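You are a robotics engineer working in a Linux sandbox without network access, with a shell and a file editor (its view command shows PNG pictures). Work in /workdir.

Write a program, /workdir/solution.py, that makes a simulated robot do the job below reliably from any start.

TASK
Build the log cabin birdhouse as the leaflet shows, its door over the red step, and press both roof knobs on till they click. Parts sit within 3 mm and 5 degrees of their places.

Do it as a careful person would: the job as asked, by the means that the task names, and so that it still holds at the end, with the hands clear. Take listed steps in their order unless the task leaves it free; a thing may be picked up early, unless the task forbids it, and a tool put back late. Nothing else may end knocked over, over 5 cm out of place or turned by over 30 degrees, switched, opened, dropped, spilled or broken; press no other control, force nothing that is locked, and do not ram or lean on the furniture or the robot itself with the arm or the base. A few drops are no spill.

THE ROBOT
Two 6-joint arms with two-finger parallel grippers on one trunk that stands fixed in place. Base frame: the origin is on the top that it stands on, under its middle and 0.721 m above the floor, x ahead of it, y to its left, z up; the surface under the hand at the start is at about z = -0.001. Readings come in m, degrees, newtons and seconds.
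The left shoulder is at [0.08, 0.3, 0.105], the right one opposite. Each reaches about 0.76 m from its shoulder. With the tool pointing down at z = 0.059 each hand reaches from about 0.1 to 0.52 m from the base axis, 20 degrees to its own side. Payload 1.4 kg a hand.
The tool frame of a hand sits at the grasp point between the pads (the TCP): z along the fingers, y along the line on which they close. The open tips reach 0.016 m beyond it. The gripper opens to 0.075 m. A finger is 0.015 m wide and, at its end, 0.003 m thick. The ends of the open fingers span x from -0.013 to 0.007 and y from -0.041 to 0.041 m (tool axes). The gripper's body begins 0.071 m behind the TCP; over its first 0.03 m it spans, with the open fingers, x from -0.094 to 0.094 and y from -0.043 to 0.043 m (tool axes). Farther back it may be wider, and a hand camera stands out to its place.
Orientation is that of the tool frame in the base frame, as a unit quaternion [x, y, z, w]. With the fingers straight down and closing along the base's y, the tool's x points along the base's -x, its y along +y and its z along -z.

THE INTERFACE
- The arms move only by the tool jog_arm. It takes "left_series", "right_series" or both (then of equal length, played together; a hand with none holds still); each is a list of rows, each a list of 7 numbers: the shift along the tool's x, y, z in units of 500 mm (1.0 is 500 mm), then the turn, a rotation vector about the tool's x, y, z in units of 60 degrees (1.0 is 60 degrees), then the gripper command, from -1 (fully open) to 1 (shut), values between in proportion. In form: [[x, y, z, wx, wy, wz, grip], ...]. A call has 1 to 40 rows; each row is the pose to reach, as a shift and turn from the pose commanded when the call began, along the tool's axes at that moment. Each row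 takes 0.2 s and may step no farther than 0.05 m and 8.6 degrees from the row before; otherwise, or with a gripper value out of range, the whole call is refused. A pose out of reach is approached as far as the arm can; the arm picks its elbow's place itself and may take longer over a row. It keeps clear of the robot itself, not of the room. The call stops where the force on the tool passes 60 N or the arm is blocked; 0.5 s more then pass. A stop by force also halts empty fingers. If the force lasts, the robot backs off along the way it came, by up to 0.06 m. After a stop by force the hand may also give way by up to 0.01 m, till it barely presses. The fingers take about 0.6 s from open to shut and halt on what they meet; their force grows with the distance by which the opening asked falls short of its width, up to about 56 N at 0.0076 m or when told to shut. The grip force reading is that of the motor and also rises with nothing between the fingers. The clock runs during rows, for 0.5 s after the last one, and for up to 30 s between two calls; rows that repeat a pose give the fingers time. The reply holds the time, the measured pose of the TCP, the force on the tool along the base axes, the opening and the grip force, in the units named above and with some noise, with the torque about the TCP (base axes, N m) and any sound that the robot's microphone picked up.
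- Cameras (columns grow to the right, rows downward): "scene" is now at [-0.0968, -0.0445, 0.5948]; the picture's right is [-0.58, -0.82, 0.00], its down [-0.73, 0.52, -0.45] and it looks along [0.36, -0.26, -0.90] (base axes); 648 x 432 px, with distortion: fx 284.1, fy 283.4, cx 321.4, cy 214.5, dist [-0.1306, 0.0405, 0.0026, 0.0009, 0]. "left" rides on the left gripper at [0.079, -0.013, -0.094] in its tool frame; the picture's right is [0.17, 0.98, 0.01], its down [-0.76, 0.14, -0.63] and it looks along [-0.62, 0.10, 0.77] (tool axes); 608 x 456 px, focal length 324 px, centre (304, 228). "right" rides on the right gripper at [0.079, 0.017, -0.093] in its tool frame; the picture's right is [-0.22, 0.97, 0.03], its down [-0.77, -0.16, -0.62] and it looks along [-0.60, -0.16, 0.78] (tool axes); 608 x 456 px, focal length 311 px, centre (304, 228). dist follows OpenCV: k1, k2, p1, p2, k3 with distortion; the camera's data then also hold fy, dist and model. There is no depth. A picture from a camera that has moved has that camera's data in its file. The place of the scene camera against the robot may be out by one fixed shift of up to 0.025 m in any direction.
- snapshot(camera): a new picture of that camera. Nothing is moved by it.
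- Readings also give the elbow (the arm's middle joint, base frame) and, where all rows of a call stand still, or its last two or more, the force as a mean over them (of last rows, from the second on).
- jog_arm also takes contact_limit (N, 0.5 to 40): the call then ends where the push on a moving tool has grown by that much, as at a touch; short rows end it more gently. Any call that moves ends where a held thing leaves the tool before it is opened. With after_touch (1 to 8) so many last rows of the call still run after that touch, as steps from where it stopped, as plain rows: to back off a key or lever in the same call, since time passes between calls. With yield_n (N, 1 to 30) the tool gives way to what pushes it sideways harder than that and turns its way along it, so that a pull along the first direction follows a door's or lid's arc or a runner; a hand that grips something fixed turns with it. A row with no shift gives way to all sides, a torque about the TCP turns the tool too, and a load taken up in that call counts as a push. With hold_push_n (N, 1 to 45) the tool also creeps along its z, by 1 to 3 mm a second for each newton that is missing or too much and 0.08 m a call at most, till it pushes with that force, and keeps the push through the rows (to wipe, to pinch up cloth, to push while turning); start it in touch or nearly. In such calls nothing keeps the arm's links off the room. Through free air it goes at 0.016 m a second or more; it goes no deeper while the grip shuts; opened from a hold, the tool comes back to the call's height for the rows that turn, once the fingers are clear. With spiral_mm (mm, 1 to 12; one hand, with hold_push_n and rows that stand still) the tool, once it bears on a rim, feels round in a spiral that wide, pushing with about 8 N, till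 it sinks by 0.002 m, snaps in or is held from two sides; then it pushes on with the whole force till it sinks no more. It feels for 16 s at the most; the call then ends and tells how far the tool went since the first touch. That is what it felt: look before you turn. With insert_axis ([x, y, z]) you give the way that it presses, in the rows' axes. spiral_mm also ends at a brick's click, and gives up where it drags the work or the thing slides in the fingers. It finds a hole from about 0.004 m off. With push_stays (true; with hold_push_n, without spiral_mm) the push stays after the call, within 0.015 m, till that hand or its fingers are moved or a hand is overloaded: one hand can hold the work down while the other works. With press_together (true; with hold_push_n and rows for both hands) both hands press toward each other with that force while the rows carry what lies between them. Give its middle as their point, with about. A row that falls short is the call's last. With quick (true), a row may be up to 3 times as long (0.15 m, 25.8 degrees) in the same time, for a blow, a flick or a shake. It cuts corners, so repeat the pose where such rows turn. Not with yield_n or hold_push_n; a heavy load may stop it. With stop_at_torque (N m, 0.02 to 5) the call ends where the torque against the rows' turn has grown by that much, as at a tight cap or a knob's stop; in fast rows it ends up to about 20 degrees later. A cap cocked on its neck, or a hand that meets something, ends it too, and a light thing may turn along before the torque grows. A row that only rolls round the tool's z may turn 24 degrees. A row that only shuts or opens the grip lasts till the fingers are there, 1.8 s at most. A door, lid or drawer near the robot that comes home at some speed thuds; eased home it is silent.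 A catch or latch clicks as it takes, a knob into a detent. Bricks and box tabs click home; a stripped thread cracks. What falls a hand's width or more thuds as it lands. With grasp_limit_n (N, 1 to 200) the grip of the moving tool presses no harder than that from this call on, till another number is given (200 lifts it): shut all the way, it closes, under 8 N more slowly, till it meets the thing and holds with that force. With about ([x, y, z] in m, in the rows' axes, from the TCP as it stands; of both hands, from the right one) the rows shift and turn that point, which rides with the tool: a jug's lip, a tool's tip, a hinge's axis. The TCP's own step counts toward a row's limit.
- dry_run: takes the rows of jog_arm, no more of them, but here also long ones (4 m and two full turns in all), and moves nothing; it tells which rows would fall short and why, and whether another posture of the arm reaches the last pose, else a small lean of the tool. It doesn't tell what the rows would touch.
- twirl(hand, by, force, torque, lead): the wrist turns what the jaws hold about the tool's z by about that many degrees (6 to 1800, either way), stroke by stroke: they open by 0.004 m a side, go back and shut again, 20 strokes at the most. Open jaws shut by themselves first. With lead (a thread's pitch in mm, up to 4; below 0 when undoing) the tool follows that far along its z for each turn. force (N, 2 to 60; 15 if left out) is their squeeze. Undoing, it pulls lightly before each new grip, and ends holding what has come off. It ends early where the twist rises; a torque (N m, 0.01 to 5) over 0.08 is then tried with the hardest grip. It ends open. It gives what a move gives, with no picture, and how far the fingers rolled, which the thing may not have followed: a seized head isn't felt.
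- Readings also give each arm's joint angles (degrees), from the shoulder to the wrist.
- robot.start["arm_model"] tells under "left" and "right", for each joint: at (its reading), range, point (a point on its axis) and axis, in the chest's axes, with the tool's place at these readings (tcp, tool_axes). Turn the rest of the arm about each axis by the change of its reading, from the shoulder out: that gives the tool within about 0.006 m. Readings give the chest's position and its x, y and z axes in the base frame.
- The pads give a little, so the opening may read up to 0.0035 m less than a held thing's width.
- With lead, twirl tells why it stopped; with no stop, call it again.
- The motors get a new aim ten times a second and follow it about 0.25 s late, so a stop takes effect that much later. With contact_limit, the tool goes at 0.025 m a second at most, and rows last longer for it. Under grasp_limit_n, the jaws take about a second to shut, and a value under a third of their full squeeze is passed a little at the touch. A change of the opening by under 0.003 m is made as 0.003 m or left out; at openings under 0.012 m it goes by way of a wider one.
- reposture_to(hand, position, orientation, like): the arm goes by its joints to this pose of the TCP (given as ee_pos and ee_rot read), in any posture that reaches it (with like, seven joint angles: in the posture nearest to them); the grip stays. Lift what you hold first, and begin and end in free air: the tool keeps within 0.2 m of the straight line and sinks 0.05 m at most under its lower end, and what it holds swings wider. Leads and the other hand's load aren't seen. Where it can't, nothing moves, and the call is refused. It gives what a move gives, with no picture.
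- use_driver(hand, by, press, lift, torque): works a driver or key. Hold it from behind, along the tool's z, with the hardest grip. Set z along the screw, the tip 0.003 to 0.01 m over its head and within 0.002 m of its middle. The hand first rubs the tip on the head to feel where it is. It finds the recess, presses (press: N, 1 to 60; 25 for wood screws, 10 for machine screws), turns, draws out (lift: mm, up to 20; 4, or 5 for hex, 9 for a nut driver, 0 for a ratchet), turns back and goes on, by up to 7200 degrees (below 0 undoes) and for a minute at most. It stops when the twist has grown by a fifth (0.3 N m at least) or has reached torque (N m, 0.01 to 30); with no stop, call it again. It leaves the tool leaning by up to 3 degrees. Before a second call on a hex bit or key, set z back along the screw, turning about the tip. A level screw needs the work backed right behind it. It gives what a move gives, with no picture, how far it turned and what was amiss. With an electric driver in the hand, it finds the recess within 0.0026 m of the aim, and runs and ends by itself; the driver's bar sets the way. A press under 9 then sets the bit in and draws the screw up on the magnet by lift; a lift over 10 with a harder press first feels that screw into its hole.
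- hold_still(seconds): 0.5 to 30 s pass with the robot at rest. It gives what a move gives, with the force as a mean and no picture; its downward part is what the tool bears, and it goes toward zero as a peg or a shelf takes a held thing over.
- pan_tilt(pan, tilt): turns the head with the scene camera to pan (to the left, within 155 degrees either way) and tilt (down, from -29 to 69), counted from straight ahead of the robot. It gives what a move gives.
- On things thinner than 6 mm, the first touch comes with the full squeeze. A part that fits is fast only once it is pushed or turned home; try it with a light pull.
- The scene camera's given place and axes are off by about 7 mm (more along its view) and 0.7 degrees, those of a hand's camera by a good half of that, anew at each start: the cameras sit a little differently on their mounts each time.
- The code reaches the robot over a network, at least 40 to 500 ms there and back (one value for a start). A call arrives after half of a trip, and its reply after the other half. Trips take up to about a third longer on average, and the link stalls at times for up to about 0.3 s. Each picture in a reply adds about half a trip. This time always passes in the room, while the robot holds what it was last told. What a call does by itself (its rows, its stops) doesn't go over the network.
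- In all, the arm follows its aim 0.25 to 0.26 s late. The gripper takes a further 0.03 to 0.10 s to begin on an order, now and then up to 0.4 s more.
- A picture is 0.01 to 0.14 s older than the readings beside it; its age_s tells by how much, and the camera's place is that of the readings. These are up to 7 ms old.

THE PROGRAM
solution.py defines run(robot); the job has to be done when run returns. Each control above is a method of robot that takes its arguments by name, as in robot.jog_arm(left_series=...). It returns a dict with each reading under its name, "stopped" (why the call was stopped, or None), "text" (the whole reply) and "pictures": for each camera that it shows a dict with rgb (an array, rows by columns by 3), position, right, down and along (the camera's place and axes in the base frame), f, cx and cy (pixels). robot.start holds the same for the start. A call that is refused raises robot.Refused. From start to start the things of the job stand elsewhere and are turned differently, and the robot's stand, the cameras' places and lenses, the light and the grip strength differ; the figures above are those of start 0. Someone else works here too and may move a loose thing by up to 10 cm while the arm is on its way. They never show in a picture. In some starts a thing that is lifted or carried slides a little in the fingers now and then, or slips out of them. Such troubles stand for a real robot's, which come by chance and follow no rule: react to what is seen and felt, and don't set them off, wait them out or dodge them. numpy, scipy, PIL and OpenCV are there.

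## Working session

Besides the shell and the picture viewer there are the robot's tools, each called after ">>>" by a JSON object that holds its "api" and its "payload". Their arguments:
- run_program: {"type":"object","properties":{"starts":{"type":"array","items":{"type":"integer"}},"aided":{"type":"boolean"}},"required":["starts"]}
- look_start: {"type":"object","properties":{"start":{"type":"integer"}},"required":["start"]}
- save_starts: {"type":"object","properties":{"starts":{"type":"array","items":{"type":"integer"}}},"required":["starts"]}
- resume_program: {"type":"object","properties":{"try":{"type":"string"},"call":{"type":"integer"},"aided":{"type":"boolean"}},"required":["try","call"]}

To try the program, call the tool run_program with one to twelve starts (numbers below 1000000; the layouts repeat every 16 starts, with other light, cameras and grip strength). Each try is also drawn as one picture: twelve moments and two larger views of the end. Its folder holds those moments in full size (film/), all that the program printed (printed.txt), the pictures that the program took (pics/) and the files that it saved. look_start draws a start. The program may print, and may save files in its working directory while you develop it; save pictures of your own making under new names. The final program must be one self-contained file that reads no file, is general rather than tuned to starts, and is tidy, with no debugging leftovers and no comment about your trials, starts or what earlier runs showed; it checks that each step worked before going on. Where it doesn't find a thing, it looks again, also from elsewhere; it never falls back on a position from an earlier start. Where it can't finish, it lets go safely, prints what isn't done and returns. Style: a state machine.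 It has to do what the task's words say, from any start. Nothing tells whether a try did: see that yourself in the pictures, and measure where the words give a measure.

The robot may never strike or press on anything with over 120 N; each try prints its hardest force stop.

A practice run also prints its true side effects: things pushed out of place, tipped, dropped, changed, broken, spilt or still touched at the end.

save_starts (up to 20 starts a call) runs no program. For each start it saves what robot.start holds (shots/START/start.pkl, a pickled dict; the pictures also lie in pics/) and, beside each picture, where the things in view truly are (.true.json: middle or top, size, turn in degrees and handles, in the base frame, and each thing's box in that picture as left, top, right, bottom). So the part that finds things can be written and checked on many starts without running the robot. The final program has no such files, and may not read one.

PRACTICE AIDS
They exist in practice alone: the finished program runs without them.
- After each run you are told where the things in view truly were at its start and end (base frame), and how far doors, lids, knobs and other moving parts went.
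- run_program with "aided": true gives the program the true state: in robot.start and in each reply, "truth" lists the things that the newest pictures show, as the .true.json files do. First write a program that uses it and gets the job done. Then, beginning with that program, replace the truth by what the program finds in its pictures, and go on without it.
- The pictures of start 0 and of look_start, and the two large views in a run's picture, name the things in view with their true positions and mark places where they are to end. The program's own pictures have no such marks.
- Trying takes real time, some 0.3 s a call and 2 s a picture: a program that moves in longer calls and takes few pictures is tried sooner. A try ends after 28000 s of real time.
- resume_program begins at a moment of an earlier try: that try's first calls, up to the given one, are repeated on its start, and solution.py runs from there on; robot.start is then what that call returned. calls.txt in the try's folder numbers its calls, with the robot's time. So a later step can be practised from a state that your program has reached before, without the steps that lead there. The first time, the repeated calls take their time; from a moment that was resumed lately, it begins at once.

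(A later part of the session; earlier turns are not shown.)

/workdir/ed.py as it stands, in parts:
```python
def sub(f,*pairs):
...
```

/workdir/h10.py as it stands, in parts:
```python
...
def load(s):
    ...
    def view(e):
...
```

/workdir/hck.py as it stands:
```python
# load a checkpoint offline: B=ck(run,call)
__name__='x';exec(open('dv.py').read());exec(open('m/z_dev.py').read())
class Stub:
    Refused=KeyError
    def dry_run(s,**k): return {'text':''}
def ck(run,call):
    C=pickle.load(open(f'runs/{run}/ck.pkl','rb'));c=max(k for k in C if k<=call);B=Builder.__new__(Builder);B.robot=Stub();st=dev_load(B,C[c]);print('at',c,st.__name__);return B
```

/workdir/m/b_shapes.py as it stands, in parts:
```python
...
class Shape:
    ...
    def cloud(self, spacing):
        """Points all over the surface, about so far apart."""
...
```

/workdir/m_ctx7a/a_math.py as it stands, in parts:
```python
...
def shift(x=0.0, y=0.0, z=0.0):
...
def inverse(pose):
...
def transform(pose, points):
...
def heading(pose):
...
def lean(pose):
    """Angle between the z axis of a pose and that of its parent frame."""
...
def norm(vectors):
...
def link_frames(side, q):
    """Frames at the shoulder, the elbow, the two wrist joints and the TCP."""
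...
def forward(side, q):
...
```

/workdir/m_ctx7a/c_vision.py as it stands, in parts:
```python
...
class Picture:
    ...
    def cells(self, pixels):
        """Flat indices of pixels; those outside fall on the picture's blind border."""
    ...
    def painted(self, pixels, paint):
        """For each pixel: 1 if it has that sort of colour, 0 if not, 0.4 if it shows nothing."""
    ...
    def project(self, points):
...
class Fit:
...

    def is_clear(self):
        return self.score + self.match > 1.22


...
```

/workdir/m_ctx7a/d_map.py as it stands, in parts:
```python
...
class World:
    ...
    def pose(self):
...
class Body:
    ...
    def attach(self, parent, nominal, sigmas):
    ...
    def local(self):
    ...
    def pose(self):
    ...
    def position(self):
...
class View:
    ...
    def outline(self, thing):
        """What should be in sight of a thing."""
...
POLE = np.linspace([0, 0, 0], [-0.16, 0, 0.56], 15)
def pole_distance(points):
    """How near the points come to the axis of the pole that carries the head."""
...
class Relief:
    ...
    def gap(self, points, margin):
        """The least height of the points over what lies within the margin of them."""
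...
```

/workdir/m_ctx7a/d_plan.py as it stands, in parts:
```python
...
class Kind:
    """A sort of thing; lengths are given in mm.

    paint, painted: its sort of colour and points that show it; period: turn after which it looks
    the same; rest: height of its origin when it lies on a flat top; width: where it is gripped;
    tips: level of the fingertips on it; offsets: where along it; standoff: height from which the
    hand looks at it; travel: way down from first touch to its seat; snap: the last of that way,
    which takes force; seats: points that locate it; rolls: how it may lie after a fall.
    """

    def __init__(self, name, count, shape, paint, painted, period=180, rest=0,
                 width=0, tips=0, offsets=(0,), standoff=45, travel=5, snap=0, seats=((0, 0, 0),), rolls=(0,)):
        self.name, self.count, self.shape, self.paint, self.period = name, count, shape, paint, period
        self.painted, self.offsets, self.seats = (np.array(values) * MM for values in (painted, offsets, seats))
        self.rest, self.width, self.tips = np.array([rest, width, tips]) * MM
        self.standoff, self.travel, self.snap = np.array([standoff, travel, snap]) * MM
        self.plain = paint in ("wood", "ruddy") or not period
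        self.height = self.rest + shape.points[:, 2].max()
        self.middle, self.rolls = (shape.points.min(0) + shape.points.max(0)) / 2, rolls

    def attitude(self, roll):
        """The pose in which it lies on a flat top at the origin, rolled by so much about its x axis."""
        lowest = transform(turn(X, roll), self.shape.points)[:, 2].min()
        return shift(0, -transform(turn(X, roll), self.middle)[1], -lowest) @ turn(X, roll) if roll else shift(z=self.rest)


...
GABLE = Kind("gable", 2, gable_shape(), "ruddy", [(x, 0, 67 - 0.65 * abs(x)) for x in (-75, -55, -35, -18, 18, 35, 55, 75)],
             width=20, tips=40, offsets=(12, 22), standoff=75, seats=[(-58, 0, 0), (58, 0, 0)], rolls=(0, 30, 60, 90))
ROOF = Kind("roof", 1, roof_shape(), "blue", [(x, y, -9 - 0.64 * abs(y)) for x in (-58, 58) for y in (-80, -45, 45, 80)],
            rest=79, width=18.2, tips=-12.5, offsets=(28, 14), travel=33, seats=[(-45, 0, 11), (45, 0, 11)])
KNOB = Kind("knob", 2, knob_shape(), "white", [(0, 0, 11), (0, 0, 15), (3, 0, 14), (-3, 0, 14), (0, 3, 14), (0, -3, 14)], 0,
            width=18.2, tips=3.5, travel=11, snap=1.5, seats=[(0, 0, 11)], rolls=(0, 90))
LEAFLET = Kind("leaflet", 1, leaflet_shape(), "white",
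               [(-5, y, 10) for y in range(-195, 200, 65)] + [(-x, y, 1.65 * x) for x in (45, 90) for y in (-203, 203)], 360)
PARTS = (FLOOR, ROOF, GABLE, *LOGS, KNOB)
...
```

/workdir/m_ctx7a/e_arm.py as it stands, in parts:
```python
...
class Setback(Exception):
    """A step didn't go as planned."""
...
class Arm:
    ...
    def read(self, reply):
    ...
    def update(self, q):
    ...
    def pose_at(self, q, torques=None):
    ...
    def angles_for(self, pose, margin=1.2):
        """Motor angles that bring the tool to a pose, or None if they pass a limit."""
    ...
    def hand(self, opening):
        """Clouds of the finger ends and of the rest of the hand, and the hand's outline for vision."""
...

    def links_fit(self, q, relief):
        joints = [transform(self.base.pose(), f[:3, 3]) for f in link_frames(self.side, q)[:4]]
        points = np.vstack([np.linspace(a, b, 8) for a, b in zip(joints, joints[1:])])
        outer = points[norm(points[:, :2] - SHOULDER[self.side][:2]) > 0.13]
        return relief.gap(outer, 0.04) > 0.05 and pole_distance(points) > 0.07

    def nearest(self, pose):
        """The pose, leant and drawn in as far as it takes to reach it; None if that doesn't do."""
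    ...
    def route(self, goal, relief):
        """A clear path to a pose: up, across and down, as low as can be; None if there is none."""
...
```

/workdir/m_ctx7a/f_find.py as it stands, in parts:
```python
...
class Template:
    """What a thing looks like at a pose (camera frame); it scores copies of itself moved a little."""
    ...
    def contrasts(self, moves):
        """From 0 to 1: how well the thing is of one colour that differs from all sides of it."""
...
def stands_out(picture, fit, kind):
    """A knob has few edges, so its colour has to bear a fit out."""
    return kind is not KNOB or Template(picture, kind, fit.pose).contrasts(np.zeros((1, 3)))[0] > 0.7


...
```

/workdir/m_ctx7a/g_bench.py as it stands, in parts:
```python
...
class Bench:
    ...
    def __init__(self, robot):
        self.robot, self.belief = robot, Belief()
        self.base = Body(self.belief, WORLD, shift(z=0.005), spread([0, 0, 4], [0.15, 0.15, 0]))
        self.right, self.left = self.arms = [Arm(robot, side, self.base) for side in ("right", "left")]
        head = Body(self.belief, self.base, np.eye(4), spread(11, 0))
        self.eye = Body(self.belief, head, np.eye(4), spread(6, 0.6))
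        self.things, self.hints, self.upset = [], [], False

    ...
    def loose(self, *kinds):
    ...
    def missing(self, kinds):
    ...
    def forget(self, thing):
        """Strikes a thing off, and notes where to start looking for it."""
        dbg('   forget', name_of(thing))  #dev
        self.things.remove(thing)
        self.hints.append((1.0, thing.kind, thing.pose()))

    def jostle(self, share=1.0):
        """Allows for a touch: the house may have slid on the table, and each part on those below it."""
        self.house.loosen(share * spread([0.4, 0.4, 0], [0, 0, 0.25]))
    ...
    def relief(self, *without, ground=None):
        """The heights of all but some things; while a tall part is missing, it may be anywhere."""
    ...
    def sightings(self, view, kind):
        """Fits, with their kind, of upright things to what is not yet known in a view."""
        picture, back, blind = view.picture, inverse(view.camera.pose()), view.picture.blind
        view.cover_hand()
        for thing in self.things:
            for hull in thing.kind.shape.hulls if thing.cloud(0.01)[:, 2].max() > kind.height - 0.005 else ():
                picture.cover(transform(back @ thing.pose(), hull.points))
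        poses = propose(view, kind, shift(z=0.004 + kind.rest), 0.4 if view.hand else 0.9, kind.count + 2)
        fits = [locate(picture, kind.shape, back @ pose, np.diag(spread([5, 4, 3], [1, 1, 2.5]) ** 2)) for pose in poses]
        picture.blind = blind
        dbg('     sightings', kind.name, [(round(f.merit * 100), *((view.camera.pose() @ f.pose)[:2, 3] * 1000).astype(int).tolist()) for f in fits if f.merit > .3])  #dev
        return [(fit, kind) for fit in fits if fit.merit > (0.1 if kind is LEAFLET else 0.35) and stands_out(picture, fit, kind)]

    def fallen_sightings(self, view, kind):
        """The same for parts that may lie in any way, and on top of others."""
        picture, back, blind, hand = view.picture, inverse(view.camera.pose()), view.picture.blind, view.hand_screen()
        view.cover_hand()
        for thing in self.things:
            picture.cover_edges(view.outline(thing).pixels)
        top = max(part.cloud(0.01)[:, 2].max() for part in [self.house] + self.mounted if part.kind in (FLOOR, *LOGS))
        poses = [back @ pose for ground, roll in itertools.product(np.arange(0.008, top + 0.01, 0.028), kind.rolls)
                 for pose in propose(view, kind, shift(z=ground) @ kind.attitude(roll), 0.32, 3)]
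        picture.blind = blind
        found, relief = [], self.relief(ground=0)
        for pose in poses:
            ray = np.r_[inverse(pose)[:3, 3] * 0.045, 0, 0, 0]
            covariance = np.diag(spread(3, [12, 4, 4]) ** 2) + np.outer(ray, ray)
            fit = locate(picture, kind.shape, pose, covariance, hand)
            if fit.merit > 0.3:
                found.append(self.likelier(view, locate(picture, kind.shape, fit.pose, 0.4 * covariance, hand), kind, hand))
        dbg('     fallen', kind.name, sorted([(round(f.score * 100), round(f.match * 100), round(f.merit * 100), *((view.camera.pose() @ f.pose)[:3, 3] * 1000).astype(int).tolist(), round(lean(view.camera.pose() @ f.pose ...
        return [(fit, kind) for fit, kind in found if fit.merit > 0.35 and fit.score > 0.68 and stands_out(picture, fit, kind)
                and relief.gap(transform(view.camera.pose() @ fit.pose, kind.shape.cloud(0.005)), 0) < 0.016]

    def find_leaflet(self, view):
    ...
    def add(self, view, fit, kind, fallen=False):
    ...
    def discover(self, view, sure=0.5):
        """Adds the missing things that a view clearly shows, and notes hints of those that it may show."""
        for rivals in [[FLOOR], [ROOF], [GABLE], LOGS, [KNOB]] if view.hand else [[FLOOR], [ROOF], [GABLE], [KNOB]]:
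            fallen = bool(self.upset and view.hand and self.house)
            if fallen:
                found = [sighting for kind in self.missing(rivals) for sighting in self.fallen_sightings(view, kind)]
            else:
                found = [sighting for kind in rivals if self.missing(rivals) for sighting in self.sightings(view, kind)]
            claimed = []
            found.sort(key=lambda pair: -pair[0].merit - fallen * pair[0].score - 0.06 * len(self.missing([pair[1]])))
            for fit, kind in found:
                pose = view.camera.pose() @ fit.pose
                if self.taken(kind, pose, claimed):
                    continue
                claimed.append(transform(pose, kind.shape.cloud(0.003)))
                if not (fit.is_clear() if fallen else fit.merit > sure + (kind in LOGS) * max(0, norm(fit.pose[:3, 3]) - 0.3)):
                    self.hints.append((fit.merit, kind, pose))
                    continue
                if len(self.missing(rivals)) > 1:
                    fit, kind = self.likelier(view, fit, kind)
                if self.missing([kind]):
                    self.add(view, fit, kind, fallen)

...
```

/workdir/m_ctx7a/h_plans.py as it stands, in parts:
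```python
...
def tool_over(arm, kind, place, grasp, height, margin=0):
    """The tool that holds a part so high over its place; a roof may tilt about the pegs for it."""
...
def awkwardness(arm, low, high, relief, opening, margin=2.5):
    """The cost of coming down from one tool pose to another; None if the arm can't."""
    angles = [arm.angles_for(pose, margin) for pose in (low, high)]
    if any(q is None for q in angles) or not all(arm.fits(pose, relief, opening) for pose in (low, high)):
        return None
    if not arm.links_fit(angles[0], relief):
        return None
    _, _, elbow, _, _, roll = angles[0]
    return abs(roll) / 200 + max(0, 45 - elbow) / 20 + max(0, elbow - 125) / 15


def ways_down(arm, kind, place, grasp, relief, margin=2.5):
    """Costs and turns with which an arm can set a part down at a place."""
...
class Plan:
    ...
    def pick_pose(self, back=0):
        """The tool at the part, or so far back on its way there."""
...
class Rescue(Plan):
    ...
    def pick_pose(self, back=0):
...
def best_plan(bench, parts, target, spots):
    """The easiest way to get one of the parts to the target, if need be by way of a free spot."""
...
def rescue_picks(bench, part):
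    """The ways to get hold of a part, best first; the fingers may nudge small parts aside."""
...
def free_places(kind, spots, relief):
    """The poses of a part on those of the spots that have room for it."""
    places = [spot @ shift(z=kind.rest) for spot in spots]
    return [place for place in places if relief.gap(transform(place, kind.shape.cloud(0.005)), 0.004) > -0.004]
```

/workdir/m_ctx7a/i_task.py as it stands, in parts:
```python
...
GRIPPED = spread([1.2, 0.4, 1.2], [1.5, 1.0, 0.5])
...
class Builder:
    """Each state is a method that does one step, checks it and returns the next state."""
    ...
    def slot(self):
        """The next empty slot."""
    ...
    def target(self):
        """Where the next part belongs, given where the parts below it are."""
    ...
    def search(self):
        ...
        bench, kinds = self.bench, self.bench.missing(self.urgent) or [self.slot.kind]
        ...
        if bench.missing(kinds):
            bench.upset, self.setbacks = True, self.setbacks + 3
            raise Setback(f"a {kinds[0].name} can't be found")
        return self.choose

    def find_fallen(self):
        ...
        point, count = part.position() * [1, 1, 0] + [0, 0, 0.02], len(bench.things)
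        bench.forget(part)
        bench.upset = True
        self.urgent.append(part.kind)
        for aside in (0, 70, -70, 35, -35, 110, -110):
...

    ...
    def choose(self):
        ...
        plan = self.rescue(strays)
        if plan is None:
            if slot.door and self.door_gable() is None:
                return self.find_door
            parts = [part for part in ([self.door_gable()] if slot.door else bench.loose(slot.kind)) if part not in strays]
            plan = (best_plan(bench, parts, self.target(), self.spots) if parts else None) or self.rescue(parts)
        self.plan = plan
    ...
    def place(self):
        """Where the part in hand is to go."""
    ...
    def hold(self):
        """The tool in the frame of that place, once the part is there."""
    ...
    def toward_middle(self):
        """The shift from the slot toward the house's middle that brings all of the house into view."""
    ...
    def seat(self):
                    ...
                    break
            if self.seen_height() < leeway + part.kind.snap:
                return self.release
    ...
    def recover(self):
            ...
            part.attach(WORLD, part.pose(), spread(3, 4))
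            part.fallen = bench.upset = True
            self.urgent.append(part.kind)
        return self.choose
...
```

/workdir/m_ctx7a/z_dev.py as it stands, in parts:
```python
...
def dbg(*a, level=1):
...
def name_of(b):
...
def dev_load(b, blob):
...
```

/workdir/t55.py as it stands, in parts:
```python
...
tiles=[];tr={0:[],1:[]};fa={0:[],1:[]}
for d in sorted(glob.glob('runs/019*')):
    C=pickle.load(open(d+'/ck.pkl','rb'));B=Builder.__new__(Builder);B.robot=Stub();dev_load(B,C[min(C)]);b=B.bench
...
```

```bash
cd /workdir; sed -n '670,755p' runs/019_start70/dbg.txt | grep -e " fit 7[012]" -e "==" -e SAID -e late| cut -c1-160; python tv.py 019_start70 70 71 72 n=3 s=0.9
```

```text
== choose long log 4 t=661 call 350
== approach long log 4 t=661 call 350
== choose long log 4 t=696 call 358
== approach long log 4 t=696 call 358
     fit 70 long log@360,-304 n=186 sc=0.81 m=0.63 [ 0.6  0.5 -0.6  0.9 -0.1  0.1] sd [0.9 1.  1.2 1.4 0.5 0.4]
== grasp long log 4 t=725 call 362
== carry long log 4 t=734 call 370
     fit 71 long log@333,-46 n=109 sc=0.81 m=0.58 [-0.  -0.2 -0.7 -1.1  0.3  0. ] sd [1.9 0.9 1.9 1.5 1.7 0.9]
     fit 71 short log@368,62 n=211 sc=0.83 m=0.73 [-0.8  1.1  0.8  0.4  0.2  0.3] sd [0.9 0.8 0.9 0.5 0.3 0.3]
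     fit 71 short log@352,121 n=147 sc=0.81 m=0.58 [ 0.1  0.2 -0.3  0.4  0.   0. ] sd [0.4 0.4 0.6 0.5 0.2 0.2]
== set_down long log 4 t=738 call 373
== find_fallen long log 4 t=746 call 378
     fit 72 gable@246,26 n=153 sc=0.53 m=0.18 [-0.4 -0.7 -0.4  0.  -0.1  0.1] sd [1.1 1.1 0.9 0.3 0.3 0.3]
     fit 72 short log@368,62 n=247 sc=0.75 m=0.42 [ 1.1 -0.7  0.7  0.1 -0.2 -0.1] sd [1.1 1.  0.9 0.5 0.3 0.3]
     fit 72 short log@350,159 n=246 sc=0.43 m=0.16 [-0.8  0.   0.  -0.1 -0.   0. ] sd [0.5 0.4 0.6 0.5 0.2 0.2]
     fit 72 short log@330,196 n=186 sc=0.81 m=0.60 [-0.7  0.8 -0.   0.4 -0.   0.3] sd [0.5 0.4 0.7 0.5 0.2 0.2]
     fit 72 short log@352,121 n=245 sc=0.82 m=0.66 [-0.3  0.5 -0.1  0.1 -0.1  0. ] sd [0.3 0.4 0.4 0.4 0.2 0.1]
```

View /workdir/v/t.png

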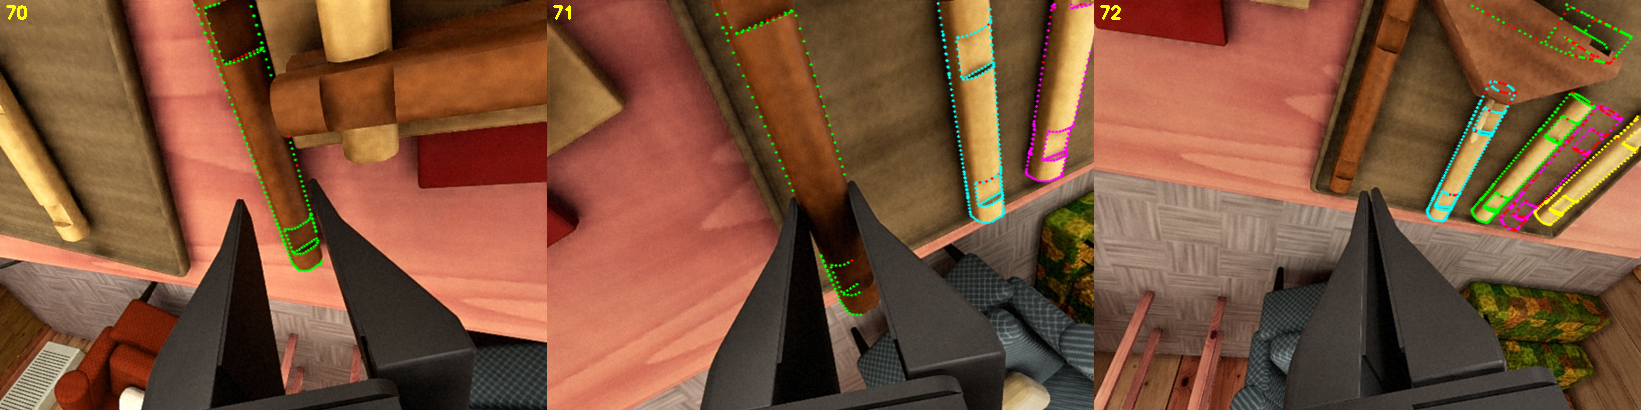

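```bash
cd /workdir; cat > t56.py <<'E'
exec(open('hck.py').read())
from scipy.spatial import cKDTree
B=ck('019_start70',358);B.choose();p=B.plan;a=p.arm;b=B.bench
p.part.attach(a,inverse(p.grasp),GRIPPED);a.held=p.part
w=ways_down(a,p.part.kind,B.place(),B.hold(),b.relief(),1);B.yaw=min(w)[1]
g=max(b.loose(GABLE),key=lambda g:g.position()[0]);T=cKDTree(g.cloud(.002))
for h in (0,.012,.04):
    t=B.tool_over(h);c=np.vstack(a.hand(.03)[:2]);d,i=T.query(transform(t,c));print(h,d.min()*1000,c[d.argmin()]*1000,T.data[i[d.argmin()]]*1000, T.query(transform(t@p.part.local(),p.part.kind.shape.cloud(.003)))[0].min()*1000)
print(t.round(2).tolist(),a.mount[:3,3]*1000)
B=ck('019_start70',2000)
for s in B.bench.loose(*PARTS): print(name_of(s),round(lean(s.pose())),round(heading(s.pose())),s.position()[2]*1000)
g=B.bench.loose(GABLE)[0];print(len(rescue_picks(B.bench,g)),len(free_places(GABLE,B.spots,B.bench.relief(g,ground=.004))))
E
python t56.py; sed -n 368,382p runs/019_start70/calls.txt | cut -c1-150; ls runs/019_start70/film | tr '\n' ' '
```

```text
at 358 choose
0 6.4870937807318985 [-78.5 -44.8 -85. ] [247.4  23.5  93.5] 7.340502303551904
0.012 8.355072081681774 [-79.9 -45.  -83. ] [247.3  24.1 100.7] 7.313626285712541
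0.04 19.691386623251613 [-79.9 -45.  -66. ] [247.3  24.1 100.7] 20.799920642600902
[[0.99, 0.1, 0.03, 0.33], [0.1, -0.94, -0.31, -0.04], [-0.0, 0.32, -0.95, 0.07], [0.0, 0.0, 0.0, 1.0]] [ 81.5  14.7 -98.4]
at 683 choose
floor@253,-219 0 105 0.005679673695362868
roof@148,-547 2 102 80.85532507717686
knob@220,189 0 -5 5.964368178852562
knob@18,130 0 0 0.30815733620661495
gable@232,29 90 89 15.08636474437029
0 11
368 731.0 s jog_arm
369 732.5 s jog_arm
370 734.3 s jog_arm
371 734.5 s dry_run
372 738.3 s jog_arm
373 738.5 s snapshot
374 740.6 s jog_arm
375 741.5 s jog_arm
376 743.3 s jog_arm
377 744.5 s jog_arm
378 746.5 s jog_arm
379 747.9 s jog_arm
380 748.1 s dry_run
381 750.3 s jog_arm
382 750.5 s snapshot
00_0s.png 01_29s.png 02_73s.png 03_113s.png 04_170s.png 05_254s.png 06_416s.png 07_588s.png 08_815s.png 09_954s.png 10_1122s.png 11_1226s.png 
```

```bash
cd /workdir; for r in 64 68 73 66 67 69 71 74 75; do echo "-- $r"; awk '/DEVDROP/{c=1} /== seat/{if(c) exit} c' runs/019_start$r/dbg.txt | grep -e plan -e '!!' -e SHORT -e "leant" -e width -e FOUND  -e DEVDROP -e fallen\ .*\\[ | grep -v "DEV drop" | head -14 | cut -c1-150; done
```

```text
-- 64
   DEVDROP gable@252,-158 z 124
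     fallen gable [(80, 69, 67, 300, -261, 73, 1), (61, 38, 35, 218, -208, 88, 24), (60, 39, 37, 353, -275, 37, 7), (58, 37, 34, 461, -230, 18, 66)]
     fallen gable [(63, 36, 32, 29, -193, 26, 46), (60, 44, 30, 270, -226, 100, 4), (59, 40, 16, 493, -39, 87, 23)]
     fallen gable [(69, 40, 29, 183, -236, 42, 10), (65, 43, 39, 304, -310, 4, 114), (64, 33, 32, 188, -231, 44, 14), (63, 44, 41, 279, -266, 16, 69)]
     fallen gable [(63, 34, 32, 352, -147, -7, 31), (61, 41, 37, 247, -123, 22, 11), (60, 43, 37, 170, -184, 96, 80)]
     fallen gable [(60, 36, 33, 353, -293, 19, 72), (57, 33, 30, 233, -232, 62, 12), (57, 30, 27, 380, -339, 10, 68), (56, 34, 30, 252, -254, 62, 93)]
     fallen gable [(72, 42, 37, 41, -197, 65, 56), (70, 48, 42, 240, -97, -4, 9), (66, 40, 32, 191, -229, 34, 33), (66, 35, 30, 258, -124, 29, 3)]
     fallen gable [(81, 65, 57, 251, -105, 10, 3), (81, 64, 57, 251, -105, 10, 3), (66, 38, 34, 244, -217, 83, 101), (65, 43, 41, 257, -199, 4, 45)]
   FOUND gable@251,-105 0.57 z 10.0 lean 4
   plan right gable@251,-105 0.2 180 [14.   0.  55.8] 0 Rescue tool 4 att 0 [183.6 -21.1   6. ]
   width 0.0191
     fallen gable [(80, 72, 67, 182, -22, 6, 0), (64, 40, 38, 214, -97, 38, 94), (63, 38, 30, 119, -67, 69, 76)]
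   FOUND gable@182,-22 0.67 z 6.2 lean 0
   plan right gable@182,-22 0.37 180 [14.   0.  55.8] 0 Plan tool 0 att 0 False
-- 68
   DEVDROP gable@325,-292 z 107
     fallen gable [(81, 71, 65, 327, -261, 9, 2), (72, 47, 39, 319, -264, 14, 8)]
   FOUND gable@327,-261 0.65 z 9.6 lean 2
     fallen knob [(76, 51, 41, 380, -96, 27, 92), (76, 51, 41, 380, -97, 27, 93), (76, 50, 42, 380, -95, 24, 88), (76, 49, 39, 381, -95, 25, 92)]
     fallen knob [(75, 44, 37, 475, -257, 86, 3), (74, 51, 46, 482, -285, 46, 6), (74, 51, 43, 436, -260, 80, 5), (73, 39, 29, 381, -83, 22, 100)]
     fallen knob [(78, 51, 42, 540, -353, 96, 1), (76, 51, 44, 555, -366, 52, 8), (74, 53, 47, 518, -319, 76, 5), (73, 57, 38, 588, -368, 21, 100)]
   FOUND knob@591,-370 0.38 z 19.3 lean 99
   plan right gable@327,-261 0.17 180 [14.   0.  55.8] 0 Plan tool 2 att 0 False
   width 0.0195
-- 73
   DEVDROP gable@300,-130 z 110
     fallen gable [(82, 68, 65, 278, -86, 6, 1), (72, 59, 55, 384, -213, 55, 48), (72, 45, 41, 378, -203, 61, 49), (71, 61, 58, 384, -230, 55, 49)]
   FOUND gable@278,-86 0.65 z 6.6 lean 1
   plan right gable@278,-86 1.66 180 [14.   0.  55.8] 0 Plan tool 1 att 0 False
   width 0.0192
-- 66
   DEVDROP knob@361,-86 z 164
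     fallen knob [(76, 49, 39, 541, -165, 92, 2), (71, 46, 37, 302, -84, 13, 117), (70, 60, 54, 305, -80, 6, 4), (68, 60, 55, 304, -82, 11, 2)]
   FOUND knob@305,-81 0.54 z 6.2 lean 1
   plan right knob@305,-81 1.44 225 [ 4.1  0.  20.1] 14 Plan tool 14 att 0 False
   width 0.017
-- 67
   DEVDROP long log@371,-445 z 57
     fallen long log [(83, 71, 69, 367, -410, 9, 85), (83, 66, 64, 376, -558, 15, 1), (81, 68, 65, 362, -644, 16, 1), (73, 47, 43, 362, -592, 36, 41)]
   FOUND long log@368,-410 0.69 z -2.4 lean 87
   plan right long log@368,-410 11.12 180 [  0.  -10.7   3.5] 72 Rescue tool 15 att 54 [ 366.7 -517.8   15.5]
   width 0.0212
     fallen long log [(79, 63, 59, 366, -517, 15, 0), (78, 62, 58, 367, -518, 12, 14), (75, 57, 53, 366, -517, 14, 21), (71, 42, 36, 360, -611, 23, 8)
   FOUND long log@366,-517 0.59 z 5.9 lean 0
   plan right long log@366,-517 0.43 0 [2.  0.  9.3] 0 Plan tool 0 att 0 False
   width 0.0192
-- 69
   DEVDROP short log@374,21 z 54
     fallen short log [(79, 55, 52, 368, 21, 14, 3), (79, 54, 52, 367, 22, 16, 3), (79, 54, 51, 368, 22, 16, 3), (79, 53, 51, 367, 22, 16, 2)]
   FOUND short log@368,22 0.52 z 6.0 lean 1
   plan right short log@368,22 0.73 0 [1.4 0.  9.6] 4 Plan tool 3 att 0 False
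   width 0.0191
-- 71
   DEVDROP long log@307,-359 z 62
     fallen long log [(81, 67, 0, 313, -404, 11, 44), (81, 64, 62, 307, -500, 16, 2), (79, 65, 63, 307, -500, 16, 6), (77, 59, 57, 307, -501, 16, 18)]
     fallen long log [(78, 60, 56, 309, -406, 21, 45), (78, 52, 49, 308, -406, 22, 5), (69, 26, 22, 345, -128, 12, 42), (64, 34, 31, 272, -152, 42, 7)
   FOUND long log@311,-405 0.56 z 4.8 lean 45
   plan right long log@311,-405 3.89 180 [ 0.   3.5 10.7] 18 Rescue tool 27 att 0 [ 314.  -466.8   15.7]
   width 0.0204
     fallen long log [(83, 71, 70, 307, -500, 17, 4), (83, 71, 69, 307, -500, 17, 2), (83, 70, 68, 313, -466, 16, 1), (83, 69, 67, 313, -466, 16, 2)]
   FOUND long log@313,-466 0.68 z 7.2 lean 1
   plan right long log@313,-466 0.67 180 [13.6  0.   9.3] 0 Plan tool 1 att 0 False
   width 0.0192
-- 74
   DEVDROP long log@343,-343 z 117
     fallen long log [(83, 75, 71, 361, -352, 7, 3), (79, 67, 62, 362, -353, 6, 25), (70, 43, 40, 331, -345, 40, 7), (64, 34, 32, 363, -574, 36, 45)]
   FOUND long log@361,-352 0.71 z -2.3 lean 1
   plan right long log@361,-352 0.56 180 [13.6  0.   9.3] 0 Plan tool 1 att 0 False
   width 0.019
-- 75
   DEVDROP long log@416,-372 z 84
     fallen long log [(69, 45, 42, 446, -232, 2, 13), (61, 25, 20, 532, -558, 22, 43)]
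     fallen long log []
     fallen long log []
     fallen long log []
     fallen long log [(73, 62, 60, 409, -384, 23, 42), (72, 60, 57, 409, -384, 23, 45), (70, 48, 46, 408, -383, 23, 60), (66, 39, 34, 384, -350, 0, 10
   FOUND long log@408,-383 0.6 z 14.3 lean 44
   plan right long log@408,-383 4.73 180 [ 0.  -6.6  9.1] 36 Rescue tool 8 att 9 [ 435.  -499.9   15.3]
   width 0.0211
     fallen long log [(75, 58, 56, 433, -507, 16, 45), (75, 57, 55, 444, -686, 14, 2), (74, 52, 50, 474, -739, -20, 42), (72, 44, 40, 434, -508, 14, 2
   FOUND long log@433,-507 0.56 z 7.0 lean 44
   plan right long log@433,-507 5.65 0 [ 3.9 -3.3 10.1] 27 Rescue tool 32 att 0 [ 435.  -499.9   15.3]
   width 0.0204
     fallen long log [(81, 63, 61, 438, -502, 9, 3), (77, 62, 60, 434, -500, 16, 5), (76, 63, 62, 435, -500, 15, 1), (76, 61, 59, 435, -500, 15, 1)]
```

```bash
cd /workdir; grep -c "leant" runs/01[569]*/dbg.txt | grep -v ":0"; grep -B8 -A4 "leant" runs/019_start72/dbg.txt | cut -c1-150; cat > t57.py <<'E'
exec(open('hck.py').read())
B=ck('019_start72',600);b=B.bench
for s in b.loose(LEAFLET,KNOB): print(name_of(s),heading(s.pose()))
q=np.array([133.7,5.7,118.3,66.2,98.3,-41.4]);F=link_frames('right',q)
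for f in F: print(f[:3,3]*1000,pole_distance(f[:3,3])*1000,[norm(l.cloud(.005)-f[:3,3]).min()*1000 for l in b.loose(LEAFLET)])
print(pole_distance(np.linspace(F[1][:3,3],F[2][:3,3],20)))
E
python t57.py; python -c "
import cv2,numpy as np,glob
f=sorted(glob.glob('runs/019_start72/film/*.png'));print(f);a=cv2.imread(f[9]);print(a.shape);cv2.imwrite('v/t.png',np.hstack([cv2.imread(f[1]),a]))"
```

```text
runs/019_start72/dbg.txt:1
     settle [1.5 1.2 6.8] [-0.1  2.2  2.3 -2.7  0.2  0. ]
   at pick [-0.4 -0.  -6.9  0.  -0.9  0. ]
   width 0.0147
!! SETBACK the fingers missed the knob
== recover knob 1 t=829 call 578
== choose knob 1 t=833 call 580
   plan right knob@-76,-75 2.18 0 [-0.2  0.  20.1] 14 Plan tool 14 att 0 False
== approach knob 1 t=833 call 580
   SAID the right forearm leant on something, up to 8 N []
   late [-0.3 -1.4 -2.2  2.  -0.2 -0.4] [133.7   5.7 118.3  66.2  98.3 -41.4]
     fit 100 knob@-76,-75 n=21 sc=0.82 m=0.67 [ 0.6  0.8 -1.2  0.1 -0.  -1. ] sd [1.  1.1 2.8 0.6 0.6 7.4]
== grasp knob 1 t=843 call 585
     settle [ 0.7  0.1 -0.9] [ 0.1 -0.8  0.5 -0.3  0.1  0.3]
at 598 seat
leaflet@-116,-356 6.620267847470215
knob@300,-106 0.1272642744164255
[  46.2 -285.5  105. ] 294.7867002541937 [np.float64(205.0537961422673)]
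[  28.1 -266.6  367.7] 295.7216529900725 [np.float64(319.061185026302)]
[-135.4  -95.5  280.4] 109.29749324395313 [np.float64(160.52817355458828)]
[-126.4 -105.   207.6] 123.18692637754701 [np.float64(130.52986638201082)]
[ -46.2 -112.5   55.6] 116.19487532984996 [np.float64(122.24471362597905)]
0.10929749324395313
['runs/019_start72/film/00_0s.png', 'runs/019_start72/film/01_27s.png', 'runs/019_start72/film/02_69s.png', 'runs/019_start72/film/03_115s.png', 'runs/019_start72/film/04_168s.png', 'runs/019_start72/film/05_237s.png', 'runs/019_start72/film/06_370s.png', 'runs/019_start72/film/07_518s.png', 'runs/019_start72/film/08_674s.png', 'runs/019_start72/film/09_796s.png', 'runs/019_start72/film/10_934s.png', 'runs/019_start72/film/11_1029s.png']
(400, 640, 3)
```

View /workdir/v/t.png

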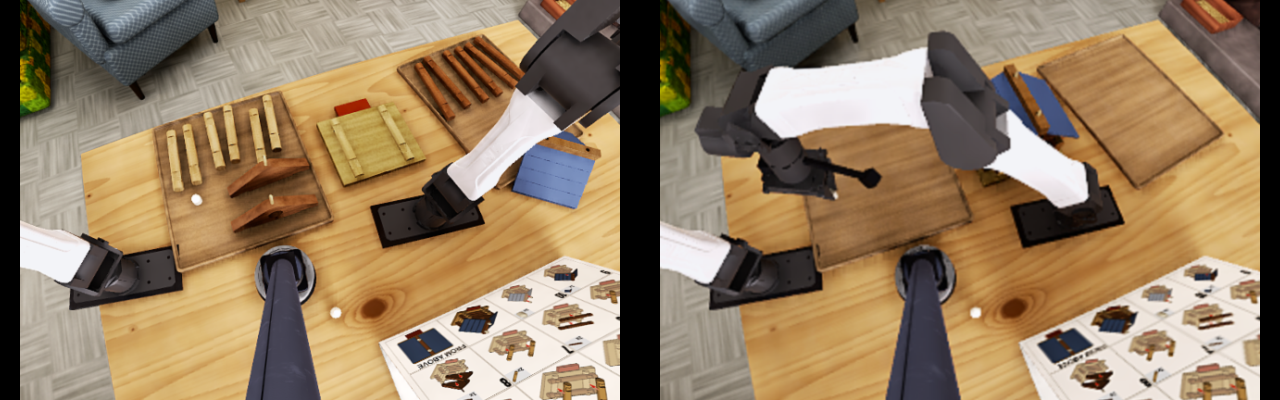

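```bash
cd /workdir; cat > t57.py <<'E'
exec(open('hck.py').read())
for run,c,q in (('019_start74',680,[83.6,16.6,104.1,63.2,68.3,-109.1]),('019_start64',690,[87.3,26.5,93.6,60.3,86.,87.7])):
    B=ck(run,c);a=B.bench.right;q=np.array(q);tips,bulk,_=a.hand(.031)
    for T in (a.pose_at(q),forward('right',q)):
        d=norm(np.cross(transform(T,bulk),POLE[-1]))/norm(POLE[-1]);print(T[:3,3]*1000,pole_distance(transform(T,tips))*1000,d.min()*1000,bulk[d.argmin()]*1000)
E
python t57.py
```

```text
at 674 choose
[79.  18.6 32.4] 72.8707558928135 53.839037285826905 [-85.6 -16.  -58.2]
[74.6 35.  40.2] 72.25254805224122 55.537224119319234 [-85.6  16.  -58.2]
at 679 choose
[16.6 82.2 29.2] 62.23501479637533 52.99418222625252 [ 10. -42. -60.]
[22.3 78.6 33.5] 62.13751582397859 55.561986583211514 [ 10. -42. -60.]
```

```bash
cd /workdir; python - <<'E'
from ed import *
sub('m/e_arm.py',"pole_distance(points) > 0.07\n","pole_distance(points) > 0.088\n",
"""    def links_fit(self""","""    def pole_room(self, q, opening):
        \"\"\"How much farther the hand is from the pole than the robot, going by its motors, lets it come.\"\"\"
        return pole_distance(transform(forward(self.side, q), self.hand(opening)[1])) - 0.056

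    def links_fit(self""")
sub('m/h_plans.py',"""    if not arm.links_fit(angles[0], relief):
        return None
    _, _, elbow, _, _, roll = angles[0]
    return abs(roll) / 200 + max(0, 45 - elbow) / 20 + max(0, elbow - 125) / 15
""","""    room = min(arm.pole_room(q, opening) for q in angles)
    if room < 0.002 or not arm.links_fit(angles[0], relief):
        return None
    _, _, elbow, _, _, roll = angles[0]
    cramped = max(0, 0.012 - room) / 0.006 + (relief.gap(transform(low, arm.hand(opening)[1]), 0.018) < 0.01)
    return cramped + abs(roll) / 200 + max(0, 45 - elbow) / 20 + max(0, elbow - 125) / 15
""","""    places = [spot @ shift(z=kind.rest) for spot in spots]
    return [place for place in places if relief.gap(transform(place, kind.shape.cloud(0.005)), 0.004) > -0.004]
""","""    places, cloud = [spot @ shift(z=kind.rest) for spot in spots], kind.shape.cloud(0.005)
    return [place for place in places if relief.gap(transform(place, cloud), 0.004) > -0.004
            and relief.gap(transform(place, cloud), 0.014) > -0.025]
""")
sub('m/d_plan.py',"snap=1.5","proud=4.5","""snap: the last of that way,
    which takes force; seats:""","""proud: how much of that way may
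    be left for pressing; seats:""","snap=0,","proud=0,","self.snap = np.array([standoff, travel, snap])","self.proud = np.array([standoff, travel, proud])")
s=open('m/i_task.py').read().replace('kind.snap','kind.proud');open('m/i_task.py','w').write(s)
sub('m/f_find.py',"""    return kind is not KNOB or Template(picture, kind, fit.pose).contrasts(np.zeros((1, 3)))[0] > 0.7
""","""    return kind is not KNOB or (Template(picture, kind, fit.pose).contrasts(np.zeros((1, 3)))[0] > 0.7 and
                                picture.painted(picture.project(transform(fit.pose, kind.painted)), kind.paint).mean() > 0.6)
""")
sub('m/g_bench.py',"self.things, self.hints, self.upset = [], [], False","self.things, self.hints, self.upset = [], [], set()",
"""        self.hints.append((1.0, thing.kind, thing.pose()))
""","""        self.hints.append((1.0, thing.kind, thing.pose()))
        if self.upset:
            self.upset.add(thing.kind)
""",'"""Strikes a thing off, and notes where to start looking for it."""','"""Strikes a thing off and notes where to look for it; after a fall it may have been knocked over."""',
"fallen = bool(self.upset and view.hand and self.house)","fallen = bool(self.upset & set(self.missing(rivals)) and view.hand and self.house)",
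"""                if not (fit.is_clear() if fallen else fit.merit > sure + (kind in LOGS) * max(0, norm(fit.pose[:3, 3]) - 0.3)):
""","""                doubt = max(0, norm(fit.pose[:3, 3]) - 0.3) if kind in (*LOGS, KNOB) else 0
                if not (fit.is_clear(1.3) if fallen else fit.merit > sure + doubt):
""",
"""        picture.blind = blind
        found, relief = [], self.relief(ground=0)
""","""        explained, picture.blind = picture.blind, blind
        found, relief = [], self.relief(ground=0)
""",
"""        return [(fit, kind) for fit, kind in found if fit.merit > 0.35 and fit.score > 0.68 and stands_out(picture, fit, kind)
                and relief.gap(transform(view.camera.pose() @ fit.pose, kind.shape.cloud(0.005)), 0) < 0.016]
""","""
        def plausible(fit, kind):
            points = transform(view.camera.pose() @ fit.pose, kind.shape.cloud(0.005))
            return (fit.merit > 0.35 and fit.score > 0.68 and stands_out(picture, fit, kind)
                    and points[:, 2].min() > -0.01 and relief.gap(points, 0) < 0.016
                    and explained.take(picture.cells(fit.outline.pixels)).mean() < 0.6)

        return [sighting for sighting in found if plausible(*sighting)]
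""")
sub('m/c_vision.py',"""    def is_clear(self):
        return self.score + self.match > 1.22
""","""    def is_clear(self, mark=1.22):
        return self.score + self.match > mark
""")
sub('m/i_task.py',"""            bench.upset, self.setbacks = True, self.setbacks + 3
""","""            bench.upset.update(kinds)
            self.setbacks += 3
""","""        bench.forget(part)
        bench.upset = True
""","""        bench.forget(part)
        bench.upset.add(part.kind)
""","""            part.fallen = bench.upset = True
""","""            part.fallen = True
            bench.upset.add(part.kind)
""","""        if plan is None:
            raise Setback(f"no {slot""","""        if plan is None:
            for part in bench.loose(slot.kind):
                bench.forget(part)
            self.setbacks += 1
            raise Setback(f"no {slot""")
E
cat > t58.py <<'E'
exec(open('hck.py').read())
for d in sorted(glob.glob('runs/016*')+glob.glob('runs/019*'))[int(sys.argv[1])::2]:
    l=[x for x in open(d+'/dbg.txt') if x.startswith('== choose knob 1')]
    if not l: continue
    C=pickle.load(open(d+'/ck.pkl','rb'));B=Builder.__new__(Builder);B.robot=Stub()
    try: dev_load(B,C[int(l[0].split()[-1])])
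    except Exception as e: print(d,repr(e));continue
    out=[]
    for k in B.bench.loose(KNOB):
        if norm(k.position()[:2])>.2: continue
        p=best_plan(B.bench,[k],B.target(),B.spots)
        if p:
            a=p.arm;a.opening=p.opening;a.command=np.eye(4)
            r=[a.route(g,B.bench.relief()) is not None if g is not None else None for g in [a.nearest(p.pick_pose(.045)@shift(b)) for b in (.02,0)]]
        out.append(name_of(k)+(' none' if p is None else ' %s %.1f room %.0f spot %s route %s'%(a.side,p.cost,1000*a.pole_room(a.angles_for(p.pick_pose()),p.opening),p.spot is not None,r)))
    print(d[5:],out)
E
export OMP_NUM_THREADS=1 OPENBLAS_NUM_THREADS=1; python t58.py 0 > v/o.txt 2>&1 & python t58.py 1; wait; cat v/o.txt; grep -B12 -A14 "no clear way" runs/019_start74/dbg.txt | grep -v -e settle -e " fit " | cut -c1-170 | head -40
```

```text
016_start50 []
016_start54 ['knob@18,131 right 1.6 room 30 spot False route [True, True]']
016_start56 ['knob@-77,-76 right 3.1 room 12 spot False route [True, True]']
016_start61 ['knob@183,-41 right 0.7 room 103 spot False route [True, True]']
016_start63 []
019_start65 []
019_start67 []
019_start69 ['knob@99,120 right 1.4 room 17 spot False route [True, True]']
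019_start71 ['knob@114,101 right 1.4 room 24 spot False route [True, True]']
019_start73 ['knob@142,-5 right 1.4 room 61 spot False route [True, True]']
019_start75 ['knob@132,114 right 1.5 room 64 spot False route [True, True]']
016_start52 ['knob@96,-152 right 2.7 room 40 spot False route [True, True]']
016_start55 ['knob@114,102 right 1.5 room 14 spot False route [True, True]']
016_start57 ['knob@145,-6 right 1.4 room 60 spot False route [True, True]']
016_start59 ['knob@131,116 right 1.4 room 49 spot False route [True, True]']
016_start62 ['knob@-28,122 right 2.2 room 36 spot False route [True, True]']
019_start64 ['knob@18,82 right 3.1 room 11 spot False route [True, True]']
019_start66 []
019_start68 ['knob@97,-153 right 2.7 room 42 spot False route [True, True]']
019_start72 ['knob@-76,-75 right 2.9 room 10 spot False route [True, True]']
019_start74 ['knob@74,20 right 3.7 room 17 spot False route [True, True]']
   WALL [[0.5, -0.2], [0.3, -0.1], [0.3, -0.4]]
   TRUTH {'short log 6': [-0.2, 0.4, 0.5], 'door gable': [-0.5, 0.1, 0.5], 'plain gable': [-0.8, 0.4, 0.5]}
== choose roof t=760 call 539
   plan right roof@50,-575 2.15 0 [27.8  0.   4.1] 14 Plan tool 14 att 0 False
== approach roof t=760 call 539
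== grasp roof t=767 call 543
   at pick [ 0.6 -0.6  0.3  0.2 -0.1 -0. ]
   width 0.0176
== carry roof t=775 call 550
!! SETBACK there is no clear way
== recover roof t=775 call 550
== carry roof t=780 call 551
!! SETBACK there is no clear way
== recover roof t=780 call 551
== put_back roof t=785 call 552
== carry roof t=785 call 552
== set_down roof t=786 call 555
== choose roof t=797 call 562
   plan right roof@50,-574 2.23 0 [30.5  0.   3.6] 4 Plan tool 4 att 0 False
== approach roof t=797 call 562
== grasp roof t=801 call 566
```

```bash
cd /workdir; cat > t59.py <<'E'
exec(open('hck.py').read())
B=ck('019_start74',550);b=B.bench;a=b.right;part=a.held;rel=b.relief()
print(ways_down(a,ROOF,B.target(),B.hold(),rel,1),B.yaw)
pose=B.toward_middle()@shift(z=.063)@B.tool_over(0)
load=transform(part.local(),part.kind.shape.cloud(.005))
for extra in (-.015,0,.015,.035,.06):
  for back in (.02,0):
    g=a.nearest(shift(z=extra)@pose@shift(back))
    if g is None: print(extra,back,None);continue
    print(extra,back,g[:3,3]*1000,round(lean(g@part.local())),a.angles_for(g),round(rel.gap(transform(g,load),.002)*1000),round(rel.gap(transform(g,load),.014)*1000),a.route(g,rel) is not None)
E
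python t59.py
```

```text
at 550 recover
[(np.float64(0.8478409960125806), 0)] 0
-0.015 0.02 [ 256.1 -193.5  217.2] 2 [  8.6 -18.9 102.2  86.6  75.7 116.7] 18 15 False
-0.015 0 [ 251.4 -212.4  212.4] 3 [  2.4 -21.  104.8  86.7  74.9 110.5] 12 9 False
0 0.02 [ 256.1 -193.5  232.2] 5 [  7.5 -20.5 100.6  86.8  74.3 115.9] 28 22 False
0 0 [ 251.4 -212.4  227.4] 7 [  1.  -22.9 103.5  86.6  73.1 109.3] 24 17 False
0.015 0.02 [ 256.1 -193.5  247.2] 9 [  6.2 -22.4  99.4  86.4  72.5 114.8] 38 31 False
0.015 0 [ 251.4 -212.4  242.4] 11 [ -0.5 -24.7 102.1  86.4  71.2 108. ] 36 27 False
0.035 0.02 [ 256.1 -193.5  267.2] 15 [  4.3 -24.7  97.9  85.5  69.9 113.5] 51 41 False
0.035 0 [ 251.4 -212.4  262.4] 16 [ -2.7 -26.8 100.5  85.9  68.2 106.4] 47 35 False
0.06 0.02 [ 256.1 -193.5  292.2] 19 [  2.6 -25.3  93.9  86.4  67.5 112.5] 69 56 False
0.06 0 [ 251.4 -212.4  287.4] 22 [ -5.4 -28.5  97.7  85.7  64.6 104.7] 54 46 False
```

```bash
cd /workdir && ls m/ && wc -l m/*.py && cat build.py && ls runs | tail -15
```

```text
a_math.py
b_shapes.py
c_vision.py
d_map.py
d_plan.py
e_arm.py
f_find.py
g_bench.py
h_plans.py
i_task.py
z_dev.py
   142 m/a_math.py
   262 m/b_shapes.py
   231 m/c_vision.py
   216 m/d_map.py
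    72 m/d_plan.py
   344 m/e_arm.py
   103 m/f_find.py
   275 m/g_bench.py
   219 m/h_plans.py
   573 m/i_task.py
   133 m/z_dev.py
  2570 total
import glob,sys,re,pickle,base64
final='final' in sys.argv
src=''
for f in sorted(glob.glob('/workdir/m/[a-y]_*.py')): src+=open(f).read()
if final: src=''.join(l for l in src.splitlines(True) if not l.rstrip().endswith('#dev'))
else:
    src+=open('/workdir/m/z_dev.py').read()
    for a in sys.argv[1:]:
        if '=' in a: src+=a+'\n'
        if '@' in a:   # runs/NNN_startK@call
            d,c=a.split('@');ck=pickle.load(open(f'/workdir/runs/{d}/ck.pkl','rb'));c=max(k for k in ck if k<=int(c));print('resume at call',c)
            pickle.dump((c,ck[c]),open('/workdir/resume.pkl','wb'))
            src+="import base64\nRESUME=(%d,base64.b64decode(%r))\n"%(c,base64.b64encode(ck[c]))
open('/workdir/solution.py','w').write(src);compile(src,'solution.py','exec');print(len(src.splitlines()),'lines',len(src)//1000,'kB')
018_start4
018_start7
018_start9
019_start64
019_start65
019_start66
019_start67
019_start68
019_start69
019_start70
019_start71
019_start72
019_start73
019_start74
019_start75
```

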